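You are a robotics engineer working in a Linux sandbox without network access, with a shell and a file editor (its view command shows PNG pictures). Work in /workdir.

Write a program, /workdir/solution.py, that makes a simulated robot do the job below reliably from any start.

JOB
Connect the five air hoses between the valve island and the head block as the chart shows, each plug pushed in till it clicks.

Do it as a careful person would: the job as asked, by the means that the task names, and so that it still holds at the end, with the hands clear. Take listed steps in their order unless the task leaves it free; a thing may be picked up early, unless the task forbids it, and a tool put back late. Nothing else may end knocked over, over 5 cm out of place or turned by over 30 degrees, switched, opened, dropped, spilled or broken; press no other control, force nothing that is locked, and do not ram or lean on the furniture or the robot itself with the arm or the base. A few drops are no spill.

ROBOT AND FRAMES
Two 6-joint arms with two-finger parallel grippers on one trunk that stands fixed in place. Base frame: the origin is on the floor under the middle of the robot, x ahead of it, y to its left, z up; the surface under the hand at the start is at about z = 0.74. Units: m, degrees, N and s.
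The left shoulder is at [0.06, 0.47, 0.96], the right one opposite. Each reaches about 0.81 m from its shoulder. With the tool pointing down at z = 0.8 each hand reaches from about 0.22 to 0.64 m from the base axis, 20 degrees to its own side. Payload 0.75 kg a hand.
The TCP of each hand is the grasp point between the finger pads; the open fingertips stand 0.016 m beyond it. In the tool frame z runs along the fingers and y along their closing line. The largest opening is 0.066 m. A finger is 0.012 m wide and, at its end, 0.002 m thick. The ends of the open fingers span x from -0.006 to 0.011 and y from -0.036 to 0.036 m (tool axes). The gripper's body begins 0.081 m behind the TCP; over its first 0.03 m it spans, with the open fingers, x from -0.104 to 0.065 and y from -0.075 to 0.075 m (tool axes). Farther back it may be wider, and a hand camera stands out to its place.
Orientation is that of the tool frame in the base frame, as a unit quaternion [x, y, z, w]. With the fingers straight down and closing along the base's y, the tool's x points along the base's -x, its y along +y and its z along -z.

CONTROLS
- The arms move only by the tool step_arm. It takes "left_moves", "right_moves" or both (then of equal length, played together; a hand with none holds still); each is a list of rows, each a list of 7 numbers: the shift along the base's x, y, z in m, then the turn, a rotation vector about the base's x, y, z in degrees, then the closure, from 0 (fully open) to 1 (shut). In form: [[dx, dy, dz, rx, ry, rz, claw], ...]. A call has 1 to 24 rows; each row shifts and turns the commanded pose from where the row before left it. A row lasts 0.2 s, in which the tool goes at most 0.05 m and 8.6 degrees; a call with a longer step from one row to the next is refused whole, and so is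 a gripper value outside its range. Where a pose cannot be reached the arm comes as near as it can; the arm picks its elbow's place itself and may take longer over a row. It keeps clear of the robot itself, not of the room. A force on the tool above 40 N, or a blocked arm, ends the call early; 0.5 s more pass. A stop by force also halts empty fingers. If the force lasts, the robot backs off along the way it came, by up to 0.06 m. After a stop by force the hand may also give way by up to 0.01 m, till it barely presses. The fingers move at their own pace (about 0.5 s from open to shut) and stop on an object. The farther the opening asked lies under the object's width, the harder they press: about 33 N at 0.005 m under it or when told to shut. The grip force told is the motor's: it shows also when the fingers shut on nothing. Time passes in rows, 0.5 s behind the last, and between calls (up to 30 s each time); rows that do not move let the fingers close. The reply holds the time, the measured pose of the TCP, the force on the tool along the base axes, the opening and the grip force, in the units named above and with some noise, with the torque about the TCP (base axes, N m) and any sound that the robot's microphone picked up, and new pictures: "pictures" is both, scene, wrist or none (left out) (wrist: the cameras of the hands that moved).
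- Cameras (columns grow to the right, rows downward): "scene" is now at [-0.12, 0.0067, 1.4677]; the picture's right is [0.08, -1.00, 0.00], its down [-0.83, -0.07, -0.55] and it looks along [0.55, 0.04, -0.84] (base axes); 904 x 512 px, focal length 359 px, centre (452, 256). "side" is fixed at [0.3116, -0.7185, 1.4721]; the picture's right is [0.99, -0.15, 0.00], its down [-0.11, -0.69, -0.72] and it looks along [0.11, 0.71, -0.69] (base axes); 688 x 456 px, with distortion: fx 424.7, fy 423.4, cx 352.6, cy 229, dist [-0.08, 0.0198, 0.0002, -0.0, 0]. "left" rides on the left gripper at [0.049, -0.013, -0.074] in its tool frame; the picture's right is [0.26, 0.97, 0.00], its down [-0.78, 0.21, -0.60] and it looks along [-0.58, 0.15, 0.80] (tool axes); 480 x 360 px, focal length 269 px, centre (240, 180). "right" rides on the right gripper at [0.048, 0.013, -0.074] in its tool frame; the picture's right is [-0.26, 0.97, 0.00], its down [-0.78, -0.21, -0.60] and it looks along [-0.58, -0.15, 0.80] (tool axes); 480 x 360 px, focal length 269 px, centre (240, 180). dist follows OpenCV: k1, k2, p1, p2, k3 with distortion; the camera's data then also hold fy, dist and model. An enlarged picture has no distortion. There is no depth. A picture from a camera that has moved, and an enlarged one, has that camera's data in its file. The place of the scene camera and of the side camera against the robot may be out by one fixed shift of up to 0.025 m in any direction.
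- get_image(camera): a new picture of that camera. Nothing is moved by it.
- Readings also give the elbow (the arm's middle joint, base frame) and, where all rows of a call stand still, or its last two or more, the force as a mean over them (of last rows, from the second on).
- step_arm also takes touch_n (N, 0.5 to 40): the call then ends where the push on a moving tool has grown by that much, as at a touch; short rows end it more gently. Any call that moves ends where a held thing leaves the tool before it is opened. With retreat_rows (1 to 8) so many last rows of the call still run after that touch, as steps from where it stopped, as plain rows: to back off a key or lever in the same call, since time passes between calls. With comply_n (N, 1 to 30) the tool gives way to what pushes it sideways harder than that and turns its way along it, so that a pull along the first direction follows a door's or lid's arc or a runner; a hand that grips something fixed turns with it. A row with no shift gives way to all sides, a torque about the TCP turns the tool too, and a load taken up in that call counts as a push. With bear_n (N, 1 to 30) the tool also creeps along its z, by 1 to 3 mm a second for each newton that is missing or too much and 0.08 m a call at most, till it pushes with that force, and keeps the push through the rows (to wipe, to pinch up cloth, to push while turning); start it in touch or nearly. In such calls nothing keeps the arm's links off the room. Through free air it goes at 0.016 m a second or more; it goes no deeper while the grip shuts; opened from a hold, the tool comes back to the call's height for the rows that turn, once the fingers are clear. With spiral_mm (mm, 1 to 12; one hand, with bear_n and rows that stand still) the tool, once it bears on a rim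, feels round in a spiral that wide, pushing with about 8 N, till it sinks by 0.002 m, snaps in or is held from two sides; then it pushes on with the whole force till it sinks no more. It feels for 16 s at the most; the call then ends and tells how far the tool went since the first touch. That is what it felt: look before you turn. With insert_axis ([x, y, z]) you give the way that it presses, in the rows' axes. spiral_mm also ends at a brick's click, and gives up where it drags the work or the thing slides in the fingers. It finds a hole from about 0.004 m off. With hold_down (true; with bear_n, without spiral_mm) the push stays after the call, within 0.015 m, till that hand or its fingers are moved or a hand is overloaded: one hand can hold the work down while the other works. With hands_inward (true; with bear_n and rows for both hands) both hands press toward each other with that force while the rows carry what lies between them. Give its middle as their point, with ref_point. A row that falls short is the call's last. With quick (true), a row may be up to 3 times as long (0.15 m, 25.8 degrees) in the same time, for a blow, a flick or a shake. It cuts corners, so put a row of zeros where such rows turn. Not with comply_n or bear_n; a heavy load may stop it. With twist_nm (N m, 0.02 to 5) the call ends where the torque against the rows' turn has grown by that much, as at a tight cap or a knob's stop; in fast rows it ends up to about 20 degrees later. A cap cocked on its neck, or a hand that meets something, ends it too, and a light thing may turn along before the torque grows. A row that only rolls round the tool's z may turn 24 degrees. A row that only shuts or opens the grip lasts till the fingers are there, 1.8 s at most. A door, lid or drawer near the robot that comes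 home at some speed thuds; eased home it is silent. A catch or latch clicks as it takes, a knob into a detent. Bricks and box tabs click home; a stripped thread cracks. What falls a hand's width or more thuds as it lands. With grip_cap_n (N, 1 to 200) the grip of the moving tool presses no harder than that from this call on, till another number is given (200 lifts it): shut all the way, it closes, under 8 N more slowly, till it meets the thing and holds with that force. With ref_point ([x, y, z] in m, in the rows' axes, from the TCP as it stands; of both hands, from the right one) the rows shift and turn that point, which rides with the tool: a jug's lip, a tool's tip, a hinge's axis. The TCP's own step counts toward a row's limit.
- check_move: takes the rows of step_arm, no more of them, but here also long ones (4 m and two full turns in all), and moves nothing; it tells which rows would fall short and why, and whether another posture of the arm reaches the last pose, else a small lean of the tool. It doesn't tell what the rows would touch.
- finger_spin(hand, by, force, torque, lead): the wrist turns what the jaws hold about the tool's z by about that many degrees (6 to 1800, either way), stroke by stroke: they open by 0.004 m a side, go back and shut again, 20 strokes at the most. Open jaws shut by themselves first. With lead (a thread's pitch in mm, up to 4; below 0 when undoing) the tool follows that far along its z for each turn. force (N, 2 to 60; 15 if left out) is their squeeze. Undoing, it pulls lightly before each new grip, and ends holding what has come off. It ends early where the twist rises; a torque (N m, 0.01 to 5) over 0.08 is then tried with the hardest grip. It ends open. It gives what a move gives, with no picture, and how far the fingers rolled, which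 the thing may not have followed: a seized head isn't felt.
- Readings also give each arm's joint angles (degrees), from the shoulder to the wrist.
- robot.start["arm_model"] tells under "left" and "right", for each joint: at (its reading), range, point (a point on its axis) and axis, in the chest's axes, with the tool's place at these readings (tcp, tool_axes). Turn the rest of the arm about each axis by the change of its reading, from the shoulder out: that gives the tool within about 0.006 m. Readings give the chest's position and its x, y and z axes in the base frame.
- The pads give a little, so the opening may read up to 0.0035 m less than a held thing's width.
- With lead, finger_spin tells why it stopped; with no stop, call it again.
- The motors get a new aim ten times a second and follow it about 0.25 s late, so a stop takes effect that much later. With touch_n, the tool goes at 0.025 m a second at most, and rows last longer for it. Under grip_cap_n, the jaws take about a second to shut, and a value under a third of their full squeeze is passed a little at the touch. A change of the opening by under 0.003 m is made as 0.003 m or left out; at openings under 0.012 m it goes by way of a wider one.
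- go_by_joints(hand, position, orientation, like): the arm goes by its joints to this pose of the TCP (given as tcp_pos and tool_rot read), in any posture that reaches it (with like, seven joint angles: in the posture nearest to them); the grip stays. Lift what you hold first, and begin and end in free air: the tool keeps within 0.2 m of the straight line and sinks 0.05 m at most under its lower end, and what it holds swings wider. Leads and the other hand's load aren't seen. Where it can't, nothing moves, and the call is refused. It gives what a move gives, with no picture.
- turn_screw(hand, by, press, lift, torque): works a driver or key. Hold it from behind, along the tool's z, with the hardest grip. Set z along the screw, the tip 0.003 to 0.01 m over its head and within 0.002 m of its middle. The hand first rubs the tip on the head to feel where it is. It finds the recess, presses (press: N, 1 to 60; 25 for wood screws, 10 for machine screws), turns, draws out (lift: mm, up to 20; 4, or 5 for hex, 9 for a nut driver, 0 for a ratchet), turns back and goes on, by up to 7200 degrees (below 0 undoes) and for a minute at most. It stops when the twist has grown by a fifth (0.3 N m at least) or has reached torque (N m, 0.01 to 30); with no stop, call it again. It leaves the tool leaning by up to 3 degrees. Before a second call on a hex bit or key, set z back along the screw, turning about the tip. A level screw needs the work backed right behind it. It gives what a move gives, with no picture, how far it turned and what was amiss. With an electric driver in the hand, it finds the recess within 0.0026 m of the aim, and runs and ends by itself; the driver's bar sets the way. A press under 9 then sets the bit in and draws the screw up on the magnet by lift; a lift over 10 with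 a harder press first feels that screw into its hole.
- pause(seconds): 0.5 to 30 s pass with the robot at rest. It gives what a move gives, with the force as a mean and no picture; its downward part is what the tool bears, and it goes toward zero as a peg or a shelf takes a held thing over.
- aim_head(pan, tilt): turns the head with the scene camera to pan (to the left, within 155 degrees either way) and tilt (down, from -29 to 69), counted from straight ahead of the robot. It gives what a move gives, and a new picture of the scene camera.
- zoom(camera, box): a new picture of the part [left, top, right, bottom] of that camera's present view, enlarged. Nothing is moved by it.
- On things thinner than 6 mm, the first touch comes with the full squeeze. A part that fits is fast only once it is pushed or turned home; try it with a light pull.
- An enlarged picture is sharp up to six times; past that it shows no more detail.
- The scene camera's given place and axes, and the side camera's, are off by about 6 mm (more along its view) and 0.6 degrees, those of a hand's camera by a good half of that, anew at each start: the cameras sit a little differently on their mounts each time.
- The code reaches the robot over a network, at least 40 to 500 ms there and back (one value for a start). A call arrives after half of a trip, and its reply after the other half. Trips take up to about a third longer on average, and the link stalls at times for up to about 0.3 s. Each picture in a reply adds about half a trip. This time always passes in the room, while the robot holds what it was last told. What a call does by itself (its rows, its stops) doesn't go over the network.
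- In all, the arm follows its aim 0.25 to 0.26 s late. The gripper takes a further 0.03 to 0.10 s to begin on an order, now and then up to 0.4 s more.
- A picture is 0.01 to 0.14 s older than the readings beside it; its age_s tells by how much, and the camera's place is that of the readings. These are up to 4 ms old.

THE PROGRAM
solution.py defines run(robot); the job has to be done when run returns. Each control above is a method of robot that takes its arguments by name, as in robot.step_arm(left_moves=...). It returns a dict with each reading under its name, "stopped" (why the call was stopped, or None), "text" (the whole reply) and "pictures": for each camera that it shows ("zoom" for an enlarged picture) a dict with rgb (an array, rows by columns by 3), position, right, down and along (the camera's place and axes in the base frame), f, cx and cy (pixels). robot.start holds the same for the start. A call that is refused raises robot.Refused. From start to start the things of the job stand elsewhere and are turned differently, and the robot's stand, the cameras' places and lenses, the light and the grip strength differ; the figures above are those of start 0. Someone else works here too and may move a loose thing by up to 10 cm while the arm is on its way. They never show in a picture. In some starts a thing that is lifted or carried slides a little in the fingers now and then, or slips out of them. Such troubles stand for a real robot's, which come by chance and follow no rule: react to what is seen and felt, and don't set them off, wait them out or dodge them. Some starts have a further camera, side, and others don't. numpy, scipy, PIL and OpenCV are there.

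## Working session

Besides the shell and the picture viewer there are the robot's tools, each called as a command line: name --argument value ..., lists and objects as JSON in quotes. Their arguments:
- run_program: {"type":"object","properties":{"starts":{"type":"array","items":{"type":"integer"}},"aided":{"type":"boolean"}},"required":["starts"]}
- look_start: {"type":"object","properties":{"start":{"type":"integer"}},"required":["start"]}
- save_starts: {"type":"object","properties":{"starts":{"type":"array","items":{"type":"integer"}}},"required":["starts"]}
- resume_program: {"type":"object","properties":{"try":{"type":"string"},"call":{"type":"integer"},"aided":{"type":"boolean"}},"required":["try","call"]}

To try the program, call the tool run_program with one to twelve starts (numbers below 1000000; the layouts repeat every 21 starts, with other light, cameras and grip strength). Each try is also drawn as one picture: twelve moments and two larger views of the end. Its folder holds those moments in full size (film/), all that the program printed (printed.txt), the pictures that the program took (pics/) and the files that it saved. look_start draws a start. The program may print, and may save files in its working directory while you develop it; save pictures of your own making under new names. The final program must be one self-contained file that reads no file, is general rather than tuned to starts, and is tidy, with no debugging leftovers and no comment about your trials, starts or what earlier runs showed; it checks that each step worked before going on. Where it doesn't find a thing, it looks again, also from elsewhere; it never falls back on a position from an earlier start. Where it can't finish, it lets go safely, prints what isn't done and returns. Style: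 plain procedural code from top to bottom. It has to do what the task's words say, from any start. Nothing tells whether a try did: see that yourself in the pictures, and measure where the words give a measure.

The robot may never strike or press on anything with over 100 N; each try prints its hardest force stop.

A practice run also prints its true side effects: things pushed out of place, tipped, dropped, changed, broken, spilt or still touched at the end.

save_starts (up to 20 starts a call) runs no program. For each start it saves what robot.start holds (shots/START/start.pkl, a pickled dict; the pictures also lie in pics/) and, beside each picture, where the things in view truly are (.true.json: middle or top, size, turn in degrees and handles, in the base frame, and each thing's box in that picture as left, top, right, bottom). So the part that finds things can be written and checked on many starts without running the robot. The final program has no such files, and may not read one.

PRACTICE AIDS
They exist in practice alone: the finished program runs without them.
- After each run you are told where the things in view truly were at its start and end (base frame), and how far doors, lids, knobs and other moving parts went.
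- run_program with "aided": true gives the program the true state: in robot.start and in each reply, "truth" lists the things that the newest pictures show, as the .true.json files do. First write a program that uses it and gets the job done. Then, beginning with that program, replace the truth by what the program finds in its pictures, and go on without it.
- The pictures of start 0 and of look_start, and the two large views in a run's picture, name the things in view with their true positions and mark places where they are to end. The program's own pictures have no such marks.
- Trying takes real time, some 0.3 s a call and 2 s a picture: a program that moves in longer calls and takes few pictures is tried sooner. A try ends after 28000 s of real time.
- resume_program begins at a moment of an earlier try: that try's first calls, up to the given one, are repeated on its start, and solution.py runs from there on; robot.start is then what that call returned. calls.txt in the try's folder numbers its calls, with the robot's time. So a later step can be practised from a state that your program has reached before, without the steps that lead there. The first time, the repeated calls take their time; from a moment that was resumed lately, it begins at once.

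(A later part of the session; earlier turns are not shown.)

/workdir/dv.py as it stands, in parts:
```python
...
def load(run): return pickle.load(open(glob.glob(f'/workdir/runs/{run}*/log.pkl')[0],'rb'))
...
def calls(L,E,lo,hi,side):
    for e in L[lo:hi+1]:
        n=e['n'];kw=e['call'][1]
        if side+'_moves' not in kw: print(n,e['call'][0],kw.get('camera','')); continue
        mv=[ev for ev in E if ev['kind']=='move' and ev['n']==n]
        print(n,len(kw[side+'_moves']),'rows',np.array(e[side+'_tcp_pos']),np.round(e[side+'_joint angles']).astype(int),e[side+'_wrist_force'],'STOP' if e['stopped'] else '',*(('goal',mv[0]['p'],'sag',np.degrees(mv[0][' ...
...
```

```bash
cd /workdir; cat src/c_scene* src/d_chart*
```

```text
# ---------------------------------------------------------------- finding things in pictures

def sample(image, pixels):
    flat = (pixels - 0.5).reshape(len(pixels), -1, 2).astype(np.float32)
    values = cv2.remap(image, flat, None, cv2.INTER_LINEAR, borderMode=cv2.BORDER_REPLICATE)
    return values.reshape(pixels.shape[:-1] + image.shape[2:])


def plane_view(pic, middle, across, down, half_size, step=0.001):
    """A plane as seen square on: its picture, the point behind each pixel, and where it is in view."""
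    columns, rows = (np.arange(-half, half + step / 2, step) for half in half_size)
    points = middle + columns[None, :, None] * across + rows[:, None, None] * down
    pixels = project(pic, points)
    scale = np.linalg.norm(project(pic, middle + step * across) - project(pic, middle))
    image = cv2.GaussianBlur(pic["rgb"].astype(np.float32), (0, 0), min(3.0, 0.3 + 0.3 * scale))
    in_view = ((pixels > 0) & (pixels < pic["rgb"].shape[1::-1])).all(axis=-1)
    return sample(image, pixels), points, in_view


def white_of(rgb):
    """The colour of the bright, plain surface that fills most of a picture."""
    pixels = rgb.reshape(-1, 3)[::7].astype(np.float32)
    level = pixels.min(axis=1)
    low, high = np.percentile(level, (70, 90))
    return np.median(pixels[(level >= low) & (level <= high)], axis=0) + 1


def paint(image, colour):
    """How much each pixel of a white-balanced picture has this colour, from 0 to 1."""
    tint = np.float32(TINTS[colour]) - np.float32(np.mean(TINTS[colour]))
    chroma = image - image.mean(axis=-1, keepdims=True)
    along = chroma @ unit(tint)
    aside = np.linalg.norm(chroma - along[..., None] * unit(tint), axis=-1)
    share = (along - aside) / np.linalg.norm(tint) / (0.4 + 0.6 * image.mean(axis=-1) / np.mean(TINTS[colour]))
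    return ramp(share, 0.2, 0.55)


def ring_response(image, colour):
    """High at the middle of a coloured port ring, in a view with 1 mm pixels."""
    tint = unit(np.float32(TINTS[colour]) - np.float32(np.mean(TINTS[colour])))
    chroma = np.log(image + 15) @ tint
    rows, columns = np.mgrid[-13:14, -13:14]
    radius = np.hypot(rows, columns)

    def mean_over(zone):
        return cv2.filter2D(chroma, -1, (zone / zone.sum()).astype(np.float32))

    ring = (radius > 5.5) & (radius < 8)
    quarters = (rows > abs(columns), -rows > abs(columns), columns >= abs(rows), -columns >= abs(rows))
    steps = [mean_over(ring & part) - mean_over((radius > 10) & (radius < 13) & part) for part in quarters]
    outer = np.sort(steps, axis=0)[:3].mean(axis=0)
    return np.minimum(outer, mean_over(ring) - mean_over(radius < 3.5))


def find_port_row(pic, colour, middle, down, half_size):
    """Five rings in a row, searched in a plane: their middles from left to right, and how clear the faintest is."""
    image, points, in_view = plane_view(pic, middle, -Y, down, half_size)
    response = cv2.GaussianBlur(ring_response(image, colour) * in_view, (0, 0), 0.8)
    tops = np.argwhere(response == cv2.dilate(response, np.ones((21, 21))))
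    tops = tops[np.argsort(-response[tuple(tops.T)])[:16]]
    places, strengths = points[tuple(tops.T)], response[tuple(tops.T)]
    best, row = 0.0, None
    for left, right in itertools.permutations(places, 2):
        if abs(left[1] - right[1] - 4 * PORT_PITCH) < PORT_PITCH and abs((left - right) @ down) < 0.06:
            misses = np.linalg.norm(np.linspace(left, right, 5)[:, None] - places, axis=-1)
            nearest = misses.argmin(axis=1)
            if misses.min(axis=1).max() < 0.008 and strengths[nearest].min() > best:
                best, row = strengths[nearest].min(), places[nearest]
    return row, float(best)


def hidden_by(solid, eye, points):
    """Which points a solid hides from the eye."""
    eye, points = ((places - solid["middle"]) @ solid["frame"] for places in (eye, points))
    passes = (solid["box"][:, None, None] - eye) / (points - eye + 1e-9)
    enters, leaves = passes.min(axis=0).max(axis=-1), passes.max(axis=0).min(axis=-1)
    return np.maximum(enters, 0) < np.minimum(leaves, 1)


def disc(size):
    return cv2.getStructuringElement(cv2.MORPH_ELLIPSE, (size, size))


def black_paint(image):
    """How much each pixel of a white-balanced plan is black plastic, which is darker than a shadow or shines violet."""
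    red, green, blue = np.moveaxis(image, -1, 0)
    ground = cv2.morphologyEx(green, cv2.MORPH_CLOSE, disc(27)) + 0.01
    sheen = np.clip((red + blue) / 2 - green, 0, 0.08)
    vivid = cv2.dilate(np.ptp(image, axis=-1), np.ones((3, 3)))
    return ramp((green - 4 * sheen) / ground, 0.56, 0.4) * ramp(vivid / ground, 0.28, 0.18) * (ground > 0.4)


def hose_map(pic, middle, half_size, solids):
    """A plan of the table round middle with 1 mm pixels: for each colour, where hoses and plugs of it show."""
    image, points, in_view = plane_view(pic, middle, X, Y, half_size)
    for solid in solids:
        in_view &= ~hidden_by(solid, pic["position"], points)
    near = np.linalg.norm((points - middle)[..., :2] / half_size, axis=-1) < 0.6
    balanced = image / white_of(image[near & in_view] if (near & in_view).sum() > 500 else pic["rgb"])
    masks = {"black": black_paint(balanced), **{colour: paint(balanced, colour) for colour in TINTS}}
    return {"points": points, **{colour: (mask * in_view).astype(np.float32) for colour, mask in masks.items()}}


def other_hoses(plan, colour):
    return np.max([plan[other] for other in COLOURS if other != colour], axis=0)


def zone_mean(mask, spots, along, aside, slope=0.0):
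    """The mean of a mask over a strip (mm) that rides on each spot (column, row, angle)."""
    a, b = (grid.ravel() for grid in np.meshgrid(np.linspace(*along, abs(along[1] - along[0]) // 2 + 1), aside))
    b = b + slope * (a - along[1])
    cos, sin = np.cos(spots[:, 2:]), np.sin(spots[:, 2:])
    pixels = np.stack([spots[:, :1] + a * cos - b * sin, spots[:, 1:2] + a * sin + b * cos], axis=-1)
    return sample(mask, pixels + 0.5).mean(axis=1)


def clutter_at(plan, plug, half_width):
    """The share that other hoses cover of a strip so many mm to each side of a plug's body."""
    spot = np.r_[1000 * (plug["centre"] - plan["points"][0, 0])[:2], bearing(plug["frame"][:, 0])]
    aside = np.arange(-half_width, half_width + 1)
    return float(zone_mean(ramp(other_hoses(plan, plug["colour"]), 0.6, 1), spot[None], (-11, 9), aside)[0])


def plug_likeness(masks, spots):
    """How like a plug each spot is: a body of the right size, a bare ferrule, a hose behind it and none ahead."""
    own, maybe, thin, wide = masks
    body = np.mean([zone_mean(maybe, spots, (-10, 10), (side,)) ** 0.5 for side in (-5, 0, 5)], axis=0) ** 2
    body *= np.minimum(zone_mean(own, spots, (-10, 10), (-5, 0, 5)) / 0.6, 1)
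    flanks = [zone_mean(own, spots, (-12, 12), (side * 12, side * 15)) for side in (-1, 1)]
    slopes = np.linspace(-0.4, 0.4, 5)
    behind = np.max([zone_mean(thin, spots, (-39, -23), (0,), slope) for slope in slopes], axis=0)
    ahead = np.max([zone_mean(wide, spots, (39, 25), (0,), slope) for slope in slopes], axis=0)
    bare = 1 - 0.55 * ahead - 0.3 * zone_mean(own, spots, (-18, -16), (-3, 0, 3))
    return body * bare * (1 - 0.7 * np.min(flanks, axis=0) - 0.2 * np.max(flanks, axis=0)) * (0.5 + 0.5 * behind)


def find_plugs(plan, colour):
    """The plugs of this colour on a plan, the clearest first."""
    own = plan[colour]
    maybe = np.maximum(own, 0.5 * np.max([plan[other] for other in TINTS], axis=0))
    thin = cv2.dilate(own - cv2.morphologyEx(own, cv2.MORPH_OPEN, disc(11)), np.ones((3, 3)))
    masks = own, maybe, thin, cv2.dilate(own, np.ones((7, 7)))
    blobs = cv2.GaussianBlur(own, (0, 0), 4) - cv2.GaussianBlur(own, (0, 0), 16)
    shifts = np.stack(np.meshgrid(np.arange(-6, 7, 2), np.arange(-6, 7, 2), np.radians(np.arange(0, 360, 6))), -1)
    plugs = []
    while blobs.max() > 0.25 and len(plugs) < 24:
        row, column = np.unravel_index(blobs.argmax(), blobs.shape)
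        cv2.circle(blobs, (int(column), int(row)), 12, 0, -1)
        spots = shifts.reshape(-1, 3) + (column, row, 0)
        scores = plug_likeness(masks, spots)
        best = spots[scores.argmax()]
        centre = plan["points"][0, 0] + np.r_[best[:2] / 1000, 0] - heading(best[2]) * BODY_MIDDLE
        plugs.append({"colour": colour, "centre": centre, "frame": level_frame(best[2]), "score": float(scores.max())})
    plugs.sort(key=lambda plug: -plug["score"])
    return [plug for i, plug in enumerate(plugs) if plug["score"] > FAINTEST_PLUG
            and all(distance(plug["centre"], other["centre"]) > 0.02 for other in plugs[:i])]


def find_holds(plan, colour):
    """Places on a plan where this hose can be pinched, each given like a plug that lies along it."""
    own = plan[colour]
    _, parts, stats, _ = cv2.connectedComponentsWithStats((own > 0.5).astype(np.uint8))
    long_parts = np.hypot(stats[:, cv2.CC_STAT_WIDTH], stats[:, cv2.CC_STAT_HEIGHT]) > 30
    clutter = cv2.GaussianBlur(other_hoses(plan, colour), (0, 0), 7)
    middle = cv2.GaussianBlur(own, (0, 0), 1.5)
    ridge = (middle > 0.6) & (middle > cv2.dilate(middle, np.ones((3, 3))) - 0.05)
    holds = []
    for row, column in np.argwhere(long_parts[parts] & ridge & (clutter < 0.25)):
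        centre = plan["points"][row, column]
        moments = cv2.moments(cv2.getRectSubPix(own, (19, 19), (float(column), float(row))) * disc(19))
        if 50 < moments["m00"] < 130 and all(distance(centre, hold["centre"]) > 0.008 for hold in holds):
            yaw = np.arctan2(2 * moments["mu11"], moments["mu20"] - moments["mu02"]) / 2
            holds.append({"colour": colour, "centre": centre, "frame": level_frame(yaw), "clutter": clutter[row, column]})
    return holds


# ---------------------------------------------------------------- reading the chart

def find_bar(mask):
    """The left and right end of the largest straight, slender bar in a mask, or None."""
    solid = cv2.morphologyEx((mask > 0.5).astype(np.uint8), cv2.MORPH_OPEN, np.ones((6, 6)))
    outlines = cv2.findContours(solid, cv2.RETR_EXTERNAL, cv2.CHAIN_APPROX_NONE)[0]
    for outline in sorted(outlines, key=cv2.contourArea, reverse=True):
        box = cv2.minAreaRect(outline)
        thickness, length = sorted(box[1])
        if length > max(100, 12 * thickness) and cv2.contourArea(outline) > 0.7 * thickness * length:
            points = cv2.boxPoints(box)
            return points[np.argsort(points[:, 0])].reshape(2, 2, 2).mean(axis=1) + 0.5
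    return None


def lettering(image, light_on_dark):
    """The writing in a patch, cut to its bounds and brought to one size, for comparison."""
    grey = image.mean(axis=-1) * (1 if light_on_dark else -1)
    ground, peak = np.percentile(grey, (30, 95))
    ink = np.clip((grey - ground) / max(peak - ground, 1e-3), 0, 1).astype(np.float32)
    strokes = cv2.morphologyEx((ink > 0.5).astype(np.uint8), cv2.MORPH_OPEN, np.ones((3, 3)))
    count, parts, stats, _ = cv2.connectedComponentsWithStats(strokes)
    rim = np.unique(np.r_[parts[0], parts[-1]])
    keep = [i for i in range(1, count) if i not in rim and stats[i, cv2.CC_STAT_HEIGHT] > 0.15 * len(ink)]
    if not keep:
        return np.zeros(64 * 24)
    left, top, width, height = cv2.boundingRect(np.isin(parts, keep).astype(np.uint8))
    shape = cv2.resize(ink[top:top + height, left:left + width], (64, 24), interpolation=cv2.INTER_AREA)
    shape = cv2.GaussianBlur(shape, (0, 0), 1.2).ravel()
    return unit(shape - shape.mean())


def port_labels(pic, ports, light_on_dark):
    along = unit(ports[-1] - ports[0])
    patches = [plane_view(pic, port + 0.0235 * Z, along, -Z, (0.021, 0.0135), 0.00025)[0] for port in ports]
    return np.array([lettering(patch, light_on_dark) for patch in patches])


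def read_chart(pic, labels):
    """For each hose colour, the port of each block whose label the chart shows; None if it is unclear."""
    image = pic["rgb"].astype(np.float32)
    balanced = cv2.GaussianBlur(image, (0, 0), 1) / white_of(image)
    bars = [find_bar(paint(balanced, colour)) for colour in TINTS]
    if any(bar is None for bar in bars):
        return None
    heights = np.mean(bars, axis=1)[:, 1]
    gaps = np.diff(np.sort(heights))
    lines = np.r_[0, np.cumsum(np.round(gaps / max(gaps.min(), 1)))][np.argsort(np.argsort(heights))].tolist()
    grid = np.float32([(end, line) for line in lines for end in (0, 1)])
    warp = cv2.findHomography(grid, np.reshape(bars, (-1, 2)))[0]
    if warp is None or max(lines) > 4:
        return None

    def patch(source, start, end, line, half_height):
        places = np.meshgrid(np.arange(start, end, 0.004), line + np.arange(-half_height, half_height, 0.016))
        return sample(source, cv2.perspectiveTransform(np.stack(places, axis=-1), warp))

    free = [line for line in range(int(max(lines)) - 4, 5) if line not in lines]
    lines.append(min(free, key=lambda line: patch(balanced, 0.05, 0.95, line, 0.05).mean()))
    plan = {colour: {} for colour in COLOURS}
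    for block, span in (("valve", (-0.25, -0.03)), ("head", (1.01, 1.6))):
        written = np.array([lettering(patch(image, *span, line - 0.1, 0.46), block == "valve") for line in lines])
        likeness = written @ labels[block].T
        rows, ports = linear_sum_assignment(-likeness)
        if np.sort(likeness[rows, ports])[1] < 0.5:
            return None
        for colour, port in zip(COLOURS, ports):
            plan[colour][block] = int(port)
    return plan
```

```bash
cd /workdir; cat src/e_fit*; cat devtail.py; cat t21.py; cat tr.py; cat dv.py; ls runs | tail -50
```

```text
# ---------------------------------------------------------------- measuring with edge models

def edge_strength(pic, image, edges, gap):
    ends = project(pic, edges).astype(np.float32)
    run = ends[..., 1, :] - ends[..., 0, :]
    across = (unit(run)[..., ::-1] * np.float32([gap, -gap]))[..., None, :]
    line = ends[..., :1, :] + np.float32([0.125, 0.375, 0.625, 0.875])[:, None] * run[..., None, :]
    step = (sample(image, line + across) - sample(image, line - across)).mean(axis=-2)
    return np.log1p(np.linalg.norm(step, axis=-1) / 0.15)


def outline_score(pic, outline, place, frame):
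    """How clear a model's edges are in a picture."""
    image = cv2.GaussianBlur(np.log(pic["rgb"].astype(np.float32) + 15), (0, 0), 0.72)
    edges, weights = outline((pic["position"] - place) @ frame)
    return float(edge_strength(pic, image, place + edges[None] @ frame.T, 1.2)[0] @ weights / weights.sum())


def fit_outline(pic, outline, place, frame, shifts, turns, first_gap):
    """Move a model till its edges lie on the picture's: its place, its frame and how clear the edges are.

    The rows of shifts and turns tell how far it may be off; first_gap tells that across the view.
    """
    random = np.random.default_rng(0)
    image = np.log(pic["rgb"].astype(np.float32) + 15)
    spread = block_diag(shifts, turns)
    mean, cover = np.zeros(len(spread)), np.eye(len(spread))
    count = 1200
    for gap in np.geomspace(max(2.0, first_gap * pic["f"] / distance(pic["position"], place)), 1.2, 6):
        soft = cv2.GaussianBlur(image, (0, 0), 0.6 * gap)
        for _ in range(3):
            step = mean @ spread
            edges, weights = outline((pic["position"] - place - step[:3]) @ turn(step[3:]) @ frame)
            trials = random.multivariate_normal(mean, cover, count)
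            steps = trials @ spread
            points = edges.reshape(-1, 3) @ (turn(steps[:, 3:]) @ frame).transpose(0, 2, 1) + steps[:, None, :3]
            strength = edge_strength(pic, soft, place + points.reshape(count, -1, 2, 3), gap)
            best = trials[np.argsort(0.05 * (trials ** 2).sum(axis=1) - strength @ weights)[:40]]
            cover = 0.75 * (best - mean).T @ (best - mean) / len(best) + 0.25 * cover
            mean, count = best.mean(axis=0), 300
    step = mean @ spread
    place, frame = place + step[:3], turn(step[3:]) @ frame
    return place, frame, outline_score(pic, outline, place, frame)


def view_shifts(pic, place, across, deep):
    """Shifts of a thing across the line of sight and along it."""
    return frame_along(sight(pic, place), pic["right"]).T * np.array([[deep], [across], [across]])


def round_x(along, radius, angle):
    along, radius, angle = np.broadcast_arrays(along, radius, angle)
    return np.stack([along, radius * np.cos(angle), radius * np.sin(angle)], axis=-1)


def edge_model(*groups):
    """Edges and their weights, from groups of starts, ends and weights."""
    edges = np.concatenate([np.stack([start, end], axis=1) for start, end, _ in groups])
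    weights = np.concatenate([np.broadcast_to(weight, len(start)) for start, _, weight in groups])
    return edges[weights > 0], weights[weights > 0]


def plug_outline(eye):
    """The edges of a plug that show from eye: the eight-sided body, the ferrule behind it and the stem."""
    start = np.radians(22.5 + 45 * np.arange(8))
    end = start + np.pi / 4
    view = np.arctan2(eye[2], eye[1])
    facing = np.cos(start + np.pi / 8 - view)
    seen = facing * np.hypot(eye[1], eye[2]) > PLUG_REST
    ridge = 1.0 * (seen | np.roll(seen, 1))
    from_behind = eye[0] < 0
    flanks = view + np.array([-1.5, 1.5])
    arc = view + np.radians([-80, -40, 0, 40])
    rear, middle, front = (round_x(x, PLUG_RADIUS, start) for x in (BODY_REAR + 0.0006, -0.002, BODY_FRONT))
    return edge_model(
        (rear, middle, ridge),
        (middle, front, ridge),
        (front, round_x(BODY_FRONT, PLUG_RADIUS, end), 1.5 * seen),
        (rear, round_x(BODY_REAR + 0.0006, PLUG_RADIUS, end), 1.0 * (seen | from_behind & (facing > -0.6))),
        (round_x(BODY_REAR, 0.0051, flanks), round_x(-0.022, 0.0042, flanks), 0.7),
        (round_x(BODY_REAR, 0.0052, arc), round_x(BODY_REAR, 0.0052, arc + np.radians(40)), 0.7 * from_behind),
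        (round_x(0.017, 0.003, flanks), round_x(0.020, 0.003, flanks), 0.5))


def finger_outline(_eye):
    """The edges of the wide open fingers, in the tool's frame."""
    steps = np.arange(4)[:, None]
    rear = np.array([0.0085, 0.036, 0.016]) + steps * np.array([0.00195, 0.0024, -0.008])
    front = np.array([-0.001, 0.033, 0.016]) + steps * np.array([-0.0022, 0.0004, -0.008])
    tip = np.linspace([0.0085, 0.033, 0.016], front[0], 3)
    lines = [line * [1, side, 1] for line in (rear, front, tip) for side in (1, -1)]
    return edge_model(*((line[:-1], line[1:], 1.0) for line in lines))


def find_ring(pic, colour, place, frame, reach):
    """The middle of the port ring within reach of place, on the plane of the face, and how clear it is."""
    image, points, in_view = plane_view(pic, place, -frame[:, 1], -frame[:, 2], (reach + 0.013, reach + 0.013))
    response = cv2.GaussianBlur(ring_response(image, colour), (0, 0), 0.7)
    response *= in_view & (np.linalg.norm(points - place, axis=-1) < reach)
    spot = np.unravel_index(response.argmax(), response.shape)
    return points[spot], float(response[spot])


def ring_sights(pic, chroma, place, frame, window):
    """The lines of sight to points on a ring's outer and inner edge, each looked for within a window, and their radii."""
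    angles = np.radians(np.arange(0, 360, 9))
    offsets = np.linspace(-window, window, 31)
    sights, radii = [], []
    for radius, sign in zip(RING_RADII, (-1, 1)):
        points = place + round_x(0.0, radius + offsets, angles[:, None]) @ frame.T
        rise = sign * np.gradient(sample(chroma, project(pic, points)), axis=1)
        peaks = rise.max(axis=1)
        near_peak = abs(np.arange(len(offsets)) - rise.argmax(axis=1)[:, None]) <= 6
        weights = np.maximum(rise - 0.5 * peaks[:, None], 0) * near_peak + 1e-9
        clear = peaks > max(0.5 * np.percentile(peaks, 80), 0)
        edge = np.average(points, axis=1, weights=np.broadcast_to(weights[..., None], points.shape))
        sights.append(sight(pic, edge[clear]))
        radii += [radius] * int(clear.sum())
    return np.vstack(sights), np.array(radii)


def fit_rings(pic, colour, place, frame, offsets, doubt):
    """Fit rings at these offsets along a face: the face's place and frame, and the share of their edges that fit.

    doubt is the angle by which the frame may be off.
    """
    tint = np.float32(TINTS[colour]) - np.float32(np.mean(TINTS[colour]))
    chroma = cv2.GaussianBlur(pic["rgb"].astype(np.float32) @ tint, (0, 0), 1.0)
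    step = np.zeros(7)
    for window, noise in ((0.0025, 0.0004), (0.0013, 0.00015), (0.0009, 0.00008)):
        turned = turn(step[3:6]) @ frame
        finds = [ring_sights(pic, chroma, place + step[:3] + offset * turned[:, 1], turned, window) for offset in offsets]
        sights, radii = (np.concatenate(part) for part in zip(*finds))
        middles = np.repeat(offsets, [len(find[1]) for find in finds])

        def misses(step):
            axes = turn(step[3:6]) @ frame
            eye, rays = (pic["position"] - place - step[:3]) @ axes, sights @ axes
            hits = eye - rays * (eye[0] / rays[:, :1])
            miss = np.hypot(hits[:, 1] - middles, hits[:, 2]) - radii - step[6] * np.sign(radii - np.mean(RING_RADII))
            return np.arcsinh(2 * np.tanh(miss / noise / 2))

        def costs(step):
            return np.r_[misses(step), step[:3] / 0.005, step[3:6] / doubt, step[6] / 0.0002]

        step = least_squares(costs, step, x_scale=[0.001] * 3 + [0.01] * 3 + [0.0001]).x
    DEBUG("rings", pic=pic, start=(place, frame), step=step, offsets=offsets, doubt=doubt, colour=colour)
    return place + step[:3], turn(step[3:6]) @ frame, float((abs(misses(step)) < 1.2).sum() / (80 * len(offsets)))


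# ================= development harness
import pickle, time, traceback
np.set_printoptions(precision=3, suppress=True, linewidth=220)
LOG, EVENTS, STATE = [], [], {"t": 0, "done": 0}
OUT = open("trace.txt", "w")
class Quit(Exception): pass
def note(*a, loud=False):
    line = "%4d %6.1f " % (len(LOG) - 1, STATE["t"]) + " ".join(str(x) for x in a)
    OUT.write(line + "\n"); OUT.flush()
    if loud: print(line)
def held_truth(reply):
    return ""
def DEBUG(kind, *a, **k):
    if kind == "say": note(*a, loud=a[0] in ("STOP",) and LOUD)
    elif kind == "press":
        r = LOG[-1]; note("  press", a[0], a[1], r[a[2]["side"] + "_wrist_force"], [l for l in r["text"].split("\n") if l.startswith("heard")] or "")
    elif kind == "done":
        STATE["done"] += 1; note("DONE", *a)
        if STATE["done"] >= MAX_ENDS: raise Quit()
    elif kind == "plug":
        pic = k["pic"]; place, frame = k["centre"], k["frame"]
        e, w = plug_outline((pic["position"] - place) @ frame)
        EVENTS.append(dict(kind="fit", name="plug_outline", n=len(LOG) - 1, cam={x: v for x, v in pic.items() if x != "rgb"}, edges=place + e @ frame.T, end=(place, frame)))
    elif kind == "rings":
        pic = k.pop("pic"); place, frame = k["start"]; st = k["step"]
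        place, frame = place + st[:3], turn(st[3:6]) @ frame
        c = [round_x(0., r, np.linspace(0, 2 * np.pi, 25)) + o * Y for r in RING_RADII for o in k["offsets"]]
        e = np.concatenate([np.stack([x[:-1], x[1:]], 1)[::2] for x in c])
        EVENTS.append(dict(k, kind="fit", name="rings", n=len(LOG) - 1, cam={x: v for x, v in pic.items() if x != "rgb"}, edges=place + e @ frame.T, end=(place, frame)))
    elif kind == "site":
        s = pickle.loads(pickle.dumps({**k["site"], "view": None, "plan": None}))
        for a in s["arms"].values(): a["camera"]["rgb"] = None
        EVENTS.append(dict(site=s, kind=kind, n=len(LOG) - 1))
    else: EVENTS.append(dict(k, kind=kind, n=len(LOG) - 1))
class Proxy:
    def __init__(s, robot): s.robot = robot; s.start = robot.start; s.Refused = robot.Refused; s.keep("start", {}, robot.start)
    def keep(s, name, kw, r):
        d = {k: v for k, v in r.items() if k != "pictures"}
        d["pics"] = {c: {**p, "rgb": None, "jpg": cv2.imencode(".png", p["rgb"], [cv2.IMWRITE_PNG_COMPRESSION, 1])[1]} for c, p in r.get("pictures", {}).items()}
        d["n"] = len(LOG); d["call"] = (name, kw); LOG.append(d); STATE["t"] = r.get("t", STATE["t"])
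        if "truth" in r and name in ("zoom", "get_image") and kw.get("camera") != "scene":
            T = [t for t in r["truth"] if t["name"].endswith("plug") and t["centre"][2] > 0.765]
            if T: note("   truth", *["%s %s yaw %s tilt %s" % (t["name"][:-5], t["centre"], t["yaw"], t["tilt"]) for t in T][:3])
        H = [l for l in r.get("text", "").split("\n") if l.startswith("heard") and l != "heard: snap"]
        if H: note("HEARD", *H)
        if STATE["t"] > MAX_T + STATE.setdefault("t0", STATE["t"]): raise Quit()
    def __getattr__(s, name):
        def f(**kw):
            r = getattr(s.robot, name)(**kw); s.keep(name, kw, r); return r
        return f
job = run
RESUME = None
def resumed(robot):
    import base64
    site = pickle.loads(base64.b64decode(RESUME[min(RESUME, key=lambda t: abs(t - robot.start["t"]))]))
    for a in site["arms"].values(): a["camera"]["rgb"] = np.zeros((360, 480, 3), np.uint8)
    site["view"] = robot.aim_head(pan=0, tilt=55)["pictures"]["scene"]
    connect_hoses(robot, site)
    print("open", open_ends(site))
def run(robot):
    t0 = time.time()
    try: (resumed if RESUME else job)(Proxy(robot))
    except Quit: print("quit")
    except Exception: note(traceback.format_exc(), loud=True)
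    finally:
        print("ends", STATE["done"], "t", STATE["t"], "real", round(time.time() - t0), "cpu", round(time.process_time()))
        pickle.dump((LOG, EVENTS), open("log.pkl", "wb"))
from dv import *
# history of the seated plugs that ever read short
for run in sys.argv[1:]:
    L,E=load(run);H={}
    for e in L:
        if e['call'][1].get('camera')=='scene' and 'truth' in e:
            for t in e['truth']:
                c=t['centre']
                if t['name'].endswith('plug') and c[2]>.77 and c[0]>.5: H.setdefault((t['name'][:3],round(c[1],2)),[]).append((e['n'],round(c[0]*1000)))
    for k,v in H.items():
        if min(x for _,x in v)<520: print(run,k,[b for a,b in zip([(0,0)]+v,v) if a[1]!=b[1]])
import sys,re,glob
# compact view of a trace: one line per attempt
import os
def show(c):
    plain=c.endswith('DONE') and not re.search(r'miss|<|FAR| l[.1]|!',c) and c.count('g(')==1 and c.count(' w')==1
    print(' '.join(c.split()[:2])+' ok '+re.search(r'g\((\w+)',c)[1] if plain and not os.environ.get('ALL') else c[:330])
for run in sys.argv[1:]:
    print('==',run)
    cur=''
    for l in open(glob.glob(f'/workdir/runs/{run}*/trace.txt')[0]):
        w=l.split()
        if len(w)<3: continue
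        k=w[2]
        if k=='ends':
            if cur: show(cur)
            cur='%s t%d e%d'%(w[0],float(w[1]),l.count('|'))
        elif k=='grasp':
            m=re.findall(r'-?[\d.]+',l.split(w[4],1)[1])
            cur+=' g(%s %.2f,%.2f y%s %s)'%(w[4][:3]+w[3][0].upper(),float(m[0]),float(m[1]),m[3],'/'.join(x.rstrip('.') for x in m[4:7]))
        elif k=='lying': cur+=' l%s'%w[3].lstrip('0') if float(w[3])<1.1 else '.'
        elif k=='closed': cur+=' w%.1f'%(float(w[3])*1000)
        elif k=='held':
            m=[float(x) for x in re.findall(r'-?\d+\.?\d*',l.split('held')[1])]
            h=' h(%.0f,%.0f t%.0f)'%(m[1],m[3],m[4])+('!%.2f'%m[0] if m[0]<1 else '')
            if h not in cur[-14:]: cur+=h
        elif k=='cover': cur+=' C%s'%w[3] if float(w[3])>.04 else ''
        elif k=='DRAG': cur+=' DRAG(%s)'%re.sub(r'[\[\]() ]+|array',' ',' '.join(w[3:]))
        elif k=='lay': cur+=' LAY'
        elif k=='lined': cur+=' lined'
        elif k=='press' and 'snap' in l: cur+=' snap%s'%w[3]
        elif k=='press' and w[3]=='0' and 'snap' not in cur[-8:]: cur+=' miss'
        elif k=='DONE': cur+=' DONE'
        elif k in('STOP','HEARD'): cur+=' <%s>'%' '.join(w[2:9])[:45]
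        elif k.isupper(): cur+=' '+k
    show(cur)
import pickle,glob,cv2,numpy as np,os,sys
from PIL import Image
for f in sorted(glob.glob('/workdir/src/*.py')): exec(open(f).read())
def DEBUG(*a,**k): pass
np.set_printoptions(precision=3,suppress=True,linewidth=200)
for f in ('view/a.png','view/b.png'):
    if os.path.exists(f): os.remove(f)
def load(run): return pickle.load(open(glob.glob(f'/workdir/runs/{run}*/log.pkl')[0],'rb'))
def rgb(e): return cv2.imdecode(list(e['pics'].values())[0]['jpg'],cv2.IMREAD_UNCHANGED)
def fpic(L,ev): return {**ev['cam'],'rgb':rgb(L[ev['n']])}
def drawn(L,E,n,gam=.65,k=2):
    im=rgb(L[n]);im=(255*(im/255.)**gam).astype('uint8')
    if im.shape[1]>500:k=1
    im=cv2.resize(im,None,fx=k,fy=k,interpolation=cv2.INTER_CUBIC)
    for ev in E:
        if ev['kind']=='fit' and ev['n']==n:
            for e in project(ev['cam'],ev['edges'])*k-.5:
                cv2.line(im,tuple((e[0]*16).astype(int)),tuple((e[1]*16).astype(int)),(0,255,255),1,cv2.LINE_AA,4)
    cv2.putText(im,str(n),(5,35),0,1.2,(255,0,255),2)
    return im
def mont(ims,cols=3,w=520,out='view/a.png'):
    ims=[Image.fromarray(i) for i in ims]
    ims=[i.resize((w,int(i.height*w/i.width)),Image.LANCZOS) for i in ims]
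    h=max(i.height for i in ims)
    W=Image.new('RGB',(cols*w,h*((len(ims)+cols-1)//cols)))
    for k,i in enumerate(ims): W.paste(i,((k%cols)*w,(k//cols)*h))
    W.save(out)
def calls(L,E,lo,hi,side):
    for e in L[lo:hi+1]:
        n=e['n'];kw=e['call'][1]
        if side+'_moves' not in kw: print(n,e['call'][0],kw.get('camera','')); continue
        mv=[ev for ev in E if ev['kind']=='move' and ev['n']==n]
        print(n,len(kw[side+'_moves']),'rows',np.array(e[side+'_tcp_pos']),np.round(e[side+'_joint angles']).astype(int),e[side+'_wrist_force'],'STOP' if e['stopped'] else '',*(('goal',mv[0]['p'],'sag',np.degrees(mv[0]['sag']).round(1)) if mv else ()))
def tables(L): return [e['n'] for e in L if e['call'][0]=='zoom' and e['call'][1]['camera']=='scene'][2:]
def sc(L,n):
    n=min(tables(L),key=lambda m:abs(m-n))
    im=(255*(rgb(L[n])/255.)**.7).astype('uint8');im=np.ascontiguousarray(im[20:410,100:780]);cv2.putText(im,str(n),(5,35),0,1.2,(255,0,255),2);return im
def hands(L,E,lo,hi): return [drawn(L,E,n) for n in range(lo,min(hi+1,len(L))) if L[n]['pics'] and L[n]['call'][1].get('camera')!='scene']
if __name__=='__main__':
    ims=[]
    for a in sys.argv[1:]:
        if '_' in a: L,E=load(a)
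        elif '-' in a:
            lo,hi=map(int,a.split('-'));ims+=[drawn(L,E,n) for n in range(lo,min(hi+1,len(L))) if L[n]['pics']]
        else: ims.append(drawn(L,E,int(a)))
    c=2 if len(ims)<=4 else 3 if len(ims)<=9 else 4
    mont(ims,c,1560//c if c>2 else 700)
006_start26
006_start27
006_start28
006_start29
006_start30
006_start31
006_start32
007_start0
008_start0
009_start0
010_start0
011_start0
011_start33
011_start34
012_start0
012_start33
012_start34
012_start35
013_start42
013_start43
013_start44
013_start45
013_start46
013_start47
013_start48
013_start49
014_start50
014_start51
014_start52
014_start53
014_start54
014_start55
014_start56
014_start57
014_start58
014_start59
015_start60
015_start61
015_start63
015_start64
015_start65
015_start66
015_start67
015_start68
015_start69
015_start70
015_start71
015_start72
016_start69
017_start68
```

```bash
cd /workdir; export OMP_NUM_THREADS=1; ls runs/015_start60; cat runs/015_start60/printed.txt | head -40; python3 t21.py 015_start60 015_start61 015_start63 015_start64 015_start65 015_start66 015_start67 015_start68 015_start69 015_start70 015_start71 015_start72
```

```text
calls.txt
film
film.png
log.pkl
pics
printed.txt
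solution.py
trace.txt
All five hoses are connected.
ends 10 t 1078.7 real 2106 cpu 245
015_start60 ('yel', -0.24) [(108, 519), (175, 518)]
015_start63 ('gre', -0.15) [(202, 519)]
015_start64 ('bla', -0.09) [(193, 519)]
015_start66 ('yel', -0.24) [(472, 519)]
015_start67 ('bla', 0.01) [(273, 519)]
015_start69 ('blu', 0.13) [(469, 520), (486, 518)]
015_start70 ('gre', 0.05) [(451, 519)]
015_start72 ('bla', 0.01) [(348, 519)]
015_start72 ('yel', -0.24) [(530, 519)]
```

```bash
cd /workdir; export OMP_NUM_THREADS=1; python3 - <<'E'
from dv import *
L,E=load('015_start60')
last=[e for e in L if 'truth' in e and e['call'][1].get('camera')=='scene'][-1]
for t in last['truth']: print(t)
E
```

```text
{'name': 'red hose', 'centre': [0.405, 0.032, 0.762], 'corners': [[0.395, 0.142, 0.756], [0.379, -0.067, 0.762], [0.5, -0.11, 0.78], [0.5, 0.176, 0.781]], 'top_z': 0.781}
{'name': 'red plug', 'centre': [0.52, 0.176, 0.78], 'size': [0.015, 0.015, 0.044], 'yaw': -92.0, 'tilt': 89, 'foot_top_z': [0.77, 0.79]}
{'name': 'red plug', 'centre': [0.52, -0.11, 0.78], 'size': [0.015, 0.015, 0.044], 'yaw': 89.0, 'tilt': 90, 'foot_top_z': [0.77, 0.79]}
{'name': 'blue hose', 'centre': [0.409, -0.006, 0.762], 'corners': [[0.434, 0.112, 0.763], [0.359, -0.098, 0.755], [0.5, -0.068, 0.78], [0.5, 0.134, 0.78]], 'top_z': 0.781}
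{'name': 'blue plug', 'centre': [0.52, 0.134, 0.78], 'size': [0.015, 0.015, 0.044], 'yaw': -89.0, 'tilt': 90, 'foot_top_z': [0.77, 0.79]}
{'name': 'blue plug', 'centre': [0.52, -0.068, 0.78], 'size': [0.015, 0.015, 0.044], 'yaw': 89.0, 'tilt': 89, 'foot_top_z': [0.77, 0.79]}
{'name': 'yellow hose', 'centre': [0.411, -0.072, 0.762], 'corners': [[0.417, 0.053, 0.768], [0.428, -0.21, 0.762], [0.498, -0.236, 0.78], [0.5, 0.092, 0.78]], 'top_z': 0.78}
{'name': 'yellow plug', 'centre': [0.52, 0.092, 0.78], 'size': [0.015, 0.015, 0.044], 'yaw': -90.0, 'tilt': 89, 'foot_top_z': [0.77, 0.79]}
{'name': 'yellow plug', 'centre': [0.518, -0.236, 0.78], 'size': [0.015, 0.015, 0.044], 'yaw': 90.0, 'tilt': 90, 'foot_top_z': [0.771, 0.789]}
{'name': 'green hose', 'centre': [0.401, -0.053, 0.758], 'corners': [[0.386, 0.052, 0.75], [0.361, -0.141, 0.747], [0.5, -0.152, 0.78], [0.5, 0.05, 0.78]], 'top_z': 0.78}
{'name': 'green plug', 'centre': [0.52, 0.05, 0.78], 'size': [0.015, 0.015, 0.044], 'yaw': -90.0, 'tilt': 90, 'foot_top_z': [0.77, 0.79]}
{'name': 'green plug', 'centre': [0.52, -0.152, 0.78], 'size': [0.015, 0.015, 0.044], 'yaw': -90.0, 'tilt': 90, 'foot_top_z': [0.77, 0.79]}
{'name': 'black hose', 'centre': [0.402, -0.067, 0.761], 'corners': [[0.358, 0.027, 0.746], [0.394, -0.159, 0.764], [0.5, -0.194, 0.78], [0.5, 0.008, 0.78]], 'top_z': 0.781}
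{'name': 'black plug', 'centre': [0.52, 0.008, 0.78], 'size': [0.015, 0.015, 0.044], 'yaw': -91.0, 'tilt': 90, 'foot_top_z': [0.769, 0.791]}
{'name': 'black plug', 'centre': [0.52, -0.194, 0.78], 'size': [0.015, 0.015, 0.044], 'yaw': 88.0, 'tilt': 89, 'foot_top_z': [0.77, 0.79]}
{'name': 'cube seat', 'centre': [0.505, -0.465, 0.753], 'size': [0.036, 0.036, 0.026], 'yaw': -90.0, 'tilt': 0, 'foot_top_z': [0.74, 0.765]}
```

```bash
cd /workdir; export OMP_NUM_THREADS=1; awk '$1>=80 && $1<=110' runs/015_start60/trace.txt | cut -c1-220; python3 - <<'E'
from dv import *
L,E=load('015_start60')
calls(L,E,88,108,'right')
E
```

```text
  81  162.9    truth yellow [0.263, -0.386, 0.798] yaw -11.0 tilt 90
  81  162.9  held 1.58 [ 2.257 -0.395 11.047] [21.721 -0.562] 0.0129 [0.802 1.584 1.581 1.581 1.581]
  86  174.5    truth yellow [0.455, -0.236, 0.78] yaw 87.0 tilt 89
  86  174.5  ring 0.39 0.89 [-0.134  0.517 -0.428] [ 0.503  0.886 -3.49 ]
  86  174.5  held 1.72 [ 2.257 -0.395 11.047] [21.721 -0.562] 0.0129 [1.72  1.584 1.584 1.584 1.583]
  88  179.0    truth yellow [0.478, -0.235, 0.78] yaw 87.0 tilt 89
  88  179.0  ring 0.46 0.95 [ 0.097 -0.592  0.115] [ 0.499  1.016 -3.464]
  88  179.0  held 1.64 [ 2.257 -0.395 11.047] [21.721 -0.562] 0.0129 [1.637 1.519 1.517 1.518 1.519]
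  90  182.9    truth yellow [0.491, -0.235, 0.78] yaw 87.0 tilt 89
  90  182.9  ring 0.44 0.94 [ 0.055 -0.447  0.23 ] [ 0.498  1.047 -3.516]
  90  182.9  held 1.59 [ 2.257 -0.395 11.047] [21.721 -0.562] 0.0129 [1.594 1.481 1.481 1.481 1.481]
  90  182.9  lined [-16.303   0.38   -0.985] 0.33611993793634337
  91  186.7  step [-10.802   0.221  -1.184]
  92  188.4  step [-7.563 -0.625 -0.589]
  93  190.2  step [-3.562 -0.493  0.31 ]
  94  191.7  step [-1.984 -0.344 -0.037]
  95  193.2  step [ 0.737 -0.561  0.21 ]
  96  194.9  step [ 2.891 -0.802 -0.484]
  97  196.4   press 2 [ 4.715 -0.697 -0.437] [-5.2, -1.4, 2.8] 
  98  197.8   press 4 [ 5.093 -0.855 -0.483] [-12.0, -3.2, 2.2] 
  99  199.3   press 7 [ 7.034 -1.211 -0.19 ] [-10.5, -1.9, 2.0] 
 100  200.8   press 10 [ 8.636 -0.865 -0.39 ] [-15.0, -1.6, 2.8] 
 101  202.4   press 13 [ 9.489 -1.524 -0.584] [-19.8, -2.1, 3.1] 
 102  203.8   press 16 [12.632 -1.519 -0.191] [-16.3, 0.6, -0.9] ['heard: snap']
 103  205.3   press 0 [12.737 -0.719 -0.191] [-0.2, 0.1, -1.5] 
 105  208.8 DONE yellow head 1
 108  213.8 ends red/v 0.329,0.252 s1.00 c11.8 | red/h 0.337,-0.271 s1.00 c1.5 | blue/v 0.429,0.185 s1.00 c-1.4 | blue/h 0.521,-0.331 s1.00 c-0.7 | yellow/v 0.278,0.114 s1.00 c4.3 | green/v 0.367,0.225 s1.00 c1.0 | green
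 109  223.6 grasp left blue [0.429 0.185 0.747] 102 [ 0. 22.  0.] 0.005853323595346344
88 zoom right
89 5 rows [ 0.486 -0.229  0.792] [ 34  31   0 103 -24  29  49] [-5.0, -1.9, 1.1]  goal [ 0.487 -0.229  0.793] sag [-0.   0.2 -1.  -0.3  0.4  0.5]
90 zoom right
91 4 rows [ 0.492 -0.229  0.792] [ 34  32   0 101 -24  29  48] [-5.5, -3.4, 1.3]  goal [ 0.492 -0.229  0.793] sag [-0.   0.2 -0.9 -0.4  0.4  0.5]
92 4 rows [ 0.495 -0.23   0.792] [ 33  32   0 101 -24  29  48] [-5.3, -3.8, 0.3]  goal [ 0.496 -0.229  0.793] sag [-0.   0.  -0.8 -0.5  0.4  0.5]
93 4 rows [ 0.499 -0.23   0.793] [ 33  33   0 100 -23  29  47] [-5.7, -3.0, 1.9]  goal [ 0.499 -0.229  0.793] sag [ 0.   0.1 -1.  -0.5  0.5  0.5]
94 3 rows [ 0.501 -0.23   0.793] [ 33  33   0 100 -23  30  46] [-5.5, -2.9, 1.5]  goal [ 0.501 -0.229  0.793] sag [ 0.1  0.1 -1.  -0.6  0.5  0.6]
95 3 rows [ 0.503 -0.23   0.793] [ 33  33   0  99 -22  30  46] [-5.9, -2.7, 1.7]  goal [ 0.504 -0.229  0.793] sag [ 0.1  0.1 -1.  -0.7  0.5  0.6]
96 4 rows [ 0.506 -0.23   0.793] [ 33  34   0  98 -22  30  46] [-8.1, -4.6, 1.9]  goal [ 0.507 -0.229  0.793] sag [ 0.1  0.1 -1.  -0.7  0.5  0.6]
97 3 rows [ 0.507 -0.23   0.793] [ 32  34   0  98 -22  30  45] [-5.2, -1.4, 2.8] 
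98 3 rows [ 0.508 -0.23   0.793] [ 32  34   0  98 -21  30  44] [-12.0, -3.2, 2.2] 
99 3 rows [ 0.51  -0.231  0.793] [ 32  34   0  98 -22  30  44] [-10.5, -1.9, 2.0] 
100 3 rows [ 0.511 -0.23   0.793] [ 32  34   0  97 -22  30  44] [-15.0, -1.6, 2.8] 
101 3 rows [ 0.512 -0.231  0.793] [ 32  34   0  97 -21  31  44] [-19.8, -2.1, 3.1] 
102 3 rows [ 0.515 -0.231  0.793] [ 32  34   0  96 -21  31  44] [-16.3, 0.6, -0.9] 
103 3 rows [ 0.515 -0.23   0.793] [ 32  34   0  96 -21  31  44] [-0.2, 0.1, -1.5] 
104 2 rows [ 0.515 -0.23   0.793] [ 32  34   0  96 -21  31  44] [0.9, 1.4, -2.0] 
105 5 rows [ 0.501 -0.231  0.83 ] [ 33  28   0  99 -20  34  42] [6.6, 3.6, -2.8]  goal [ 0.5   -0.231  0.83 ] sag [ 0.1  0.1 -1.  -0.7  0.5  0.6]
106 4 rows [ 0.501 -0.23   0.869] [ 33  24   0  97 -17  40  39] [0.3, 0.9, -4.0]  goal [ 0.501 -0.231  0.87 ] sag [ 0.3 -0.  -0.8 -1.1  0.4  1.1]
107 12 rows [ 0.33  -0.47   1.009] [  0 -16   0 117   0  79   0] [0.8, 1.0, -3.1]  goal [ 0.33 -0.47  1.  ] sag [ 0.2 -0.  -0.9 -1.1  0.7  1.1]
108 zoom scene
```

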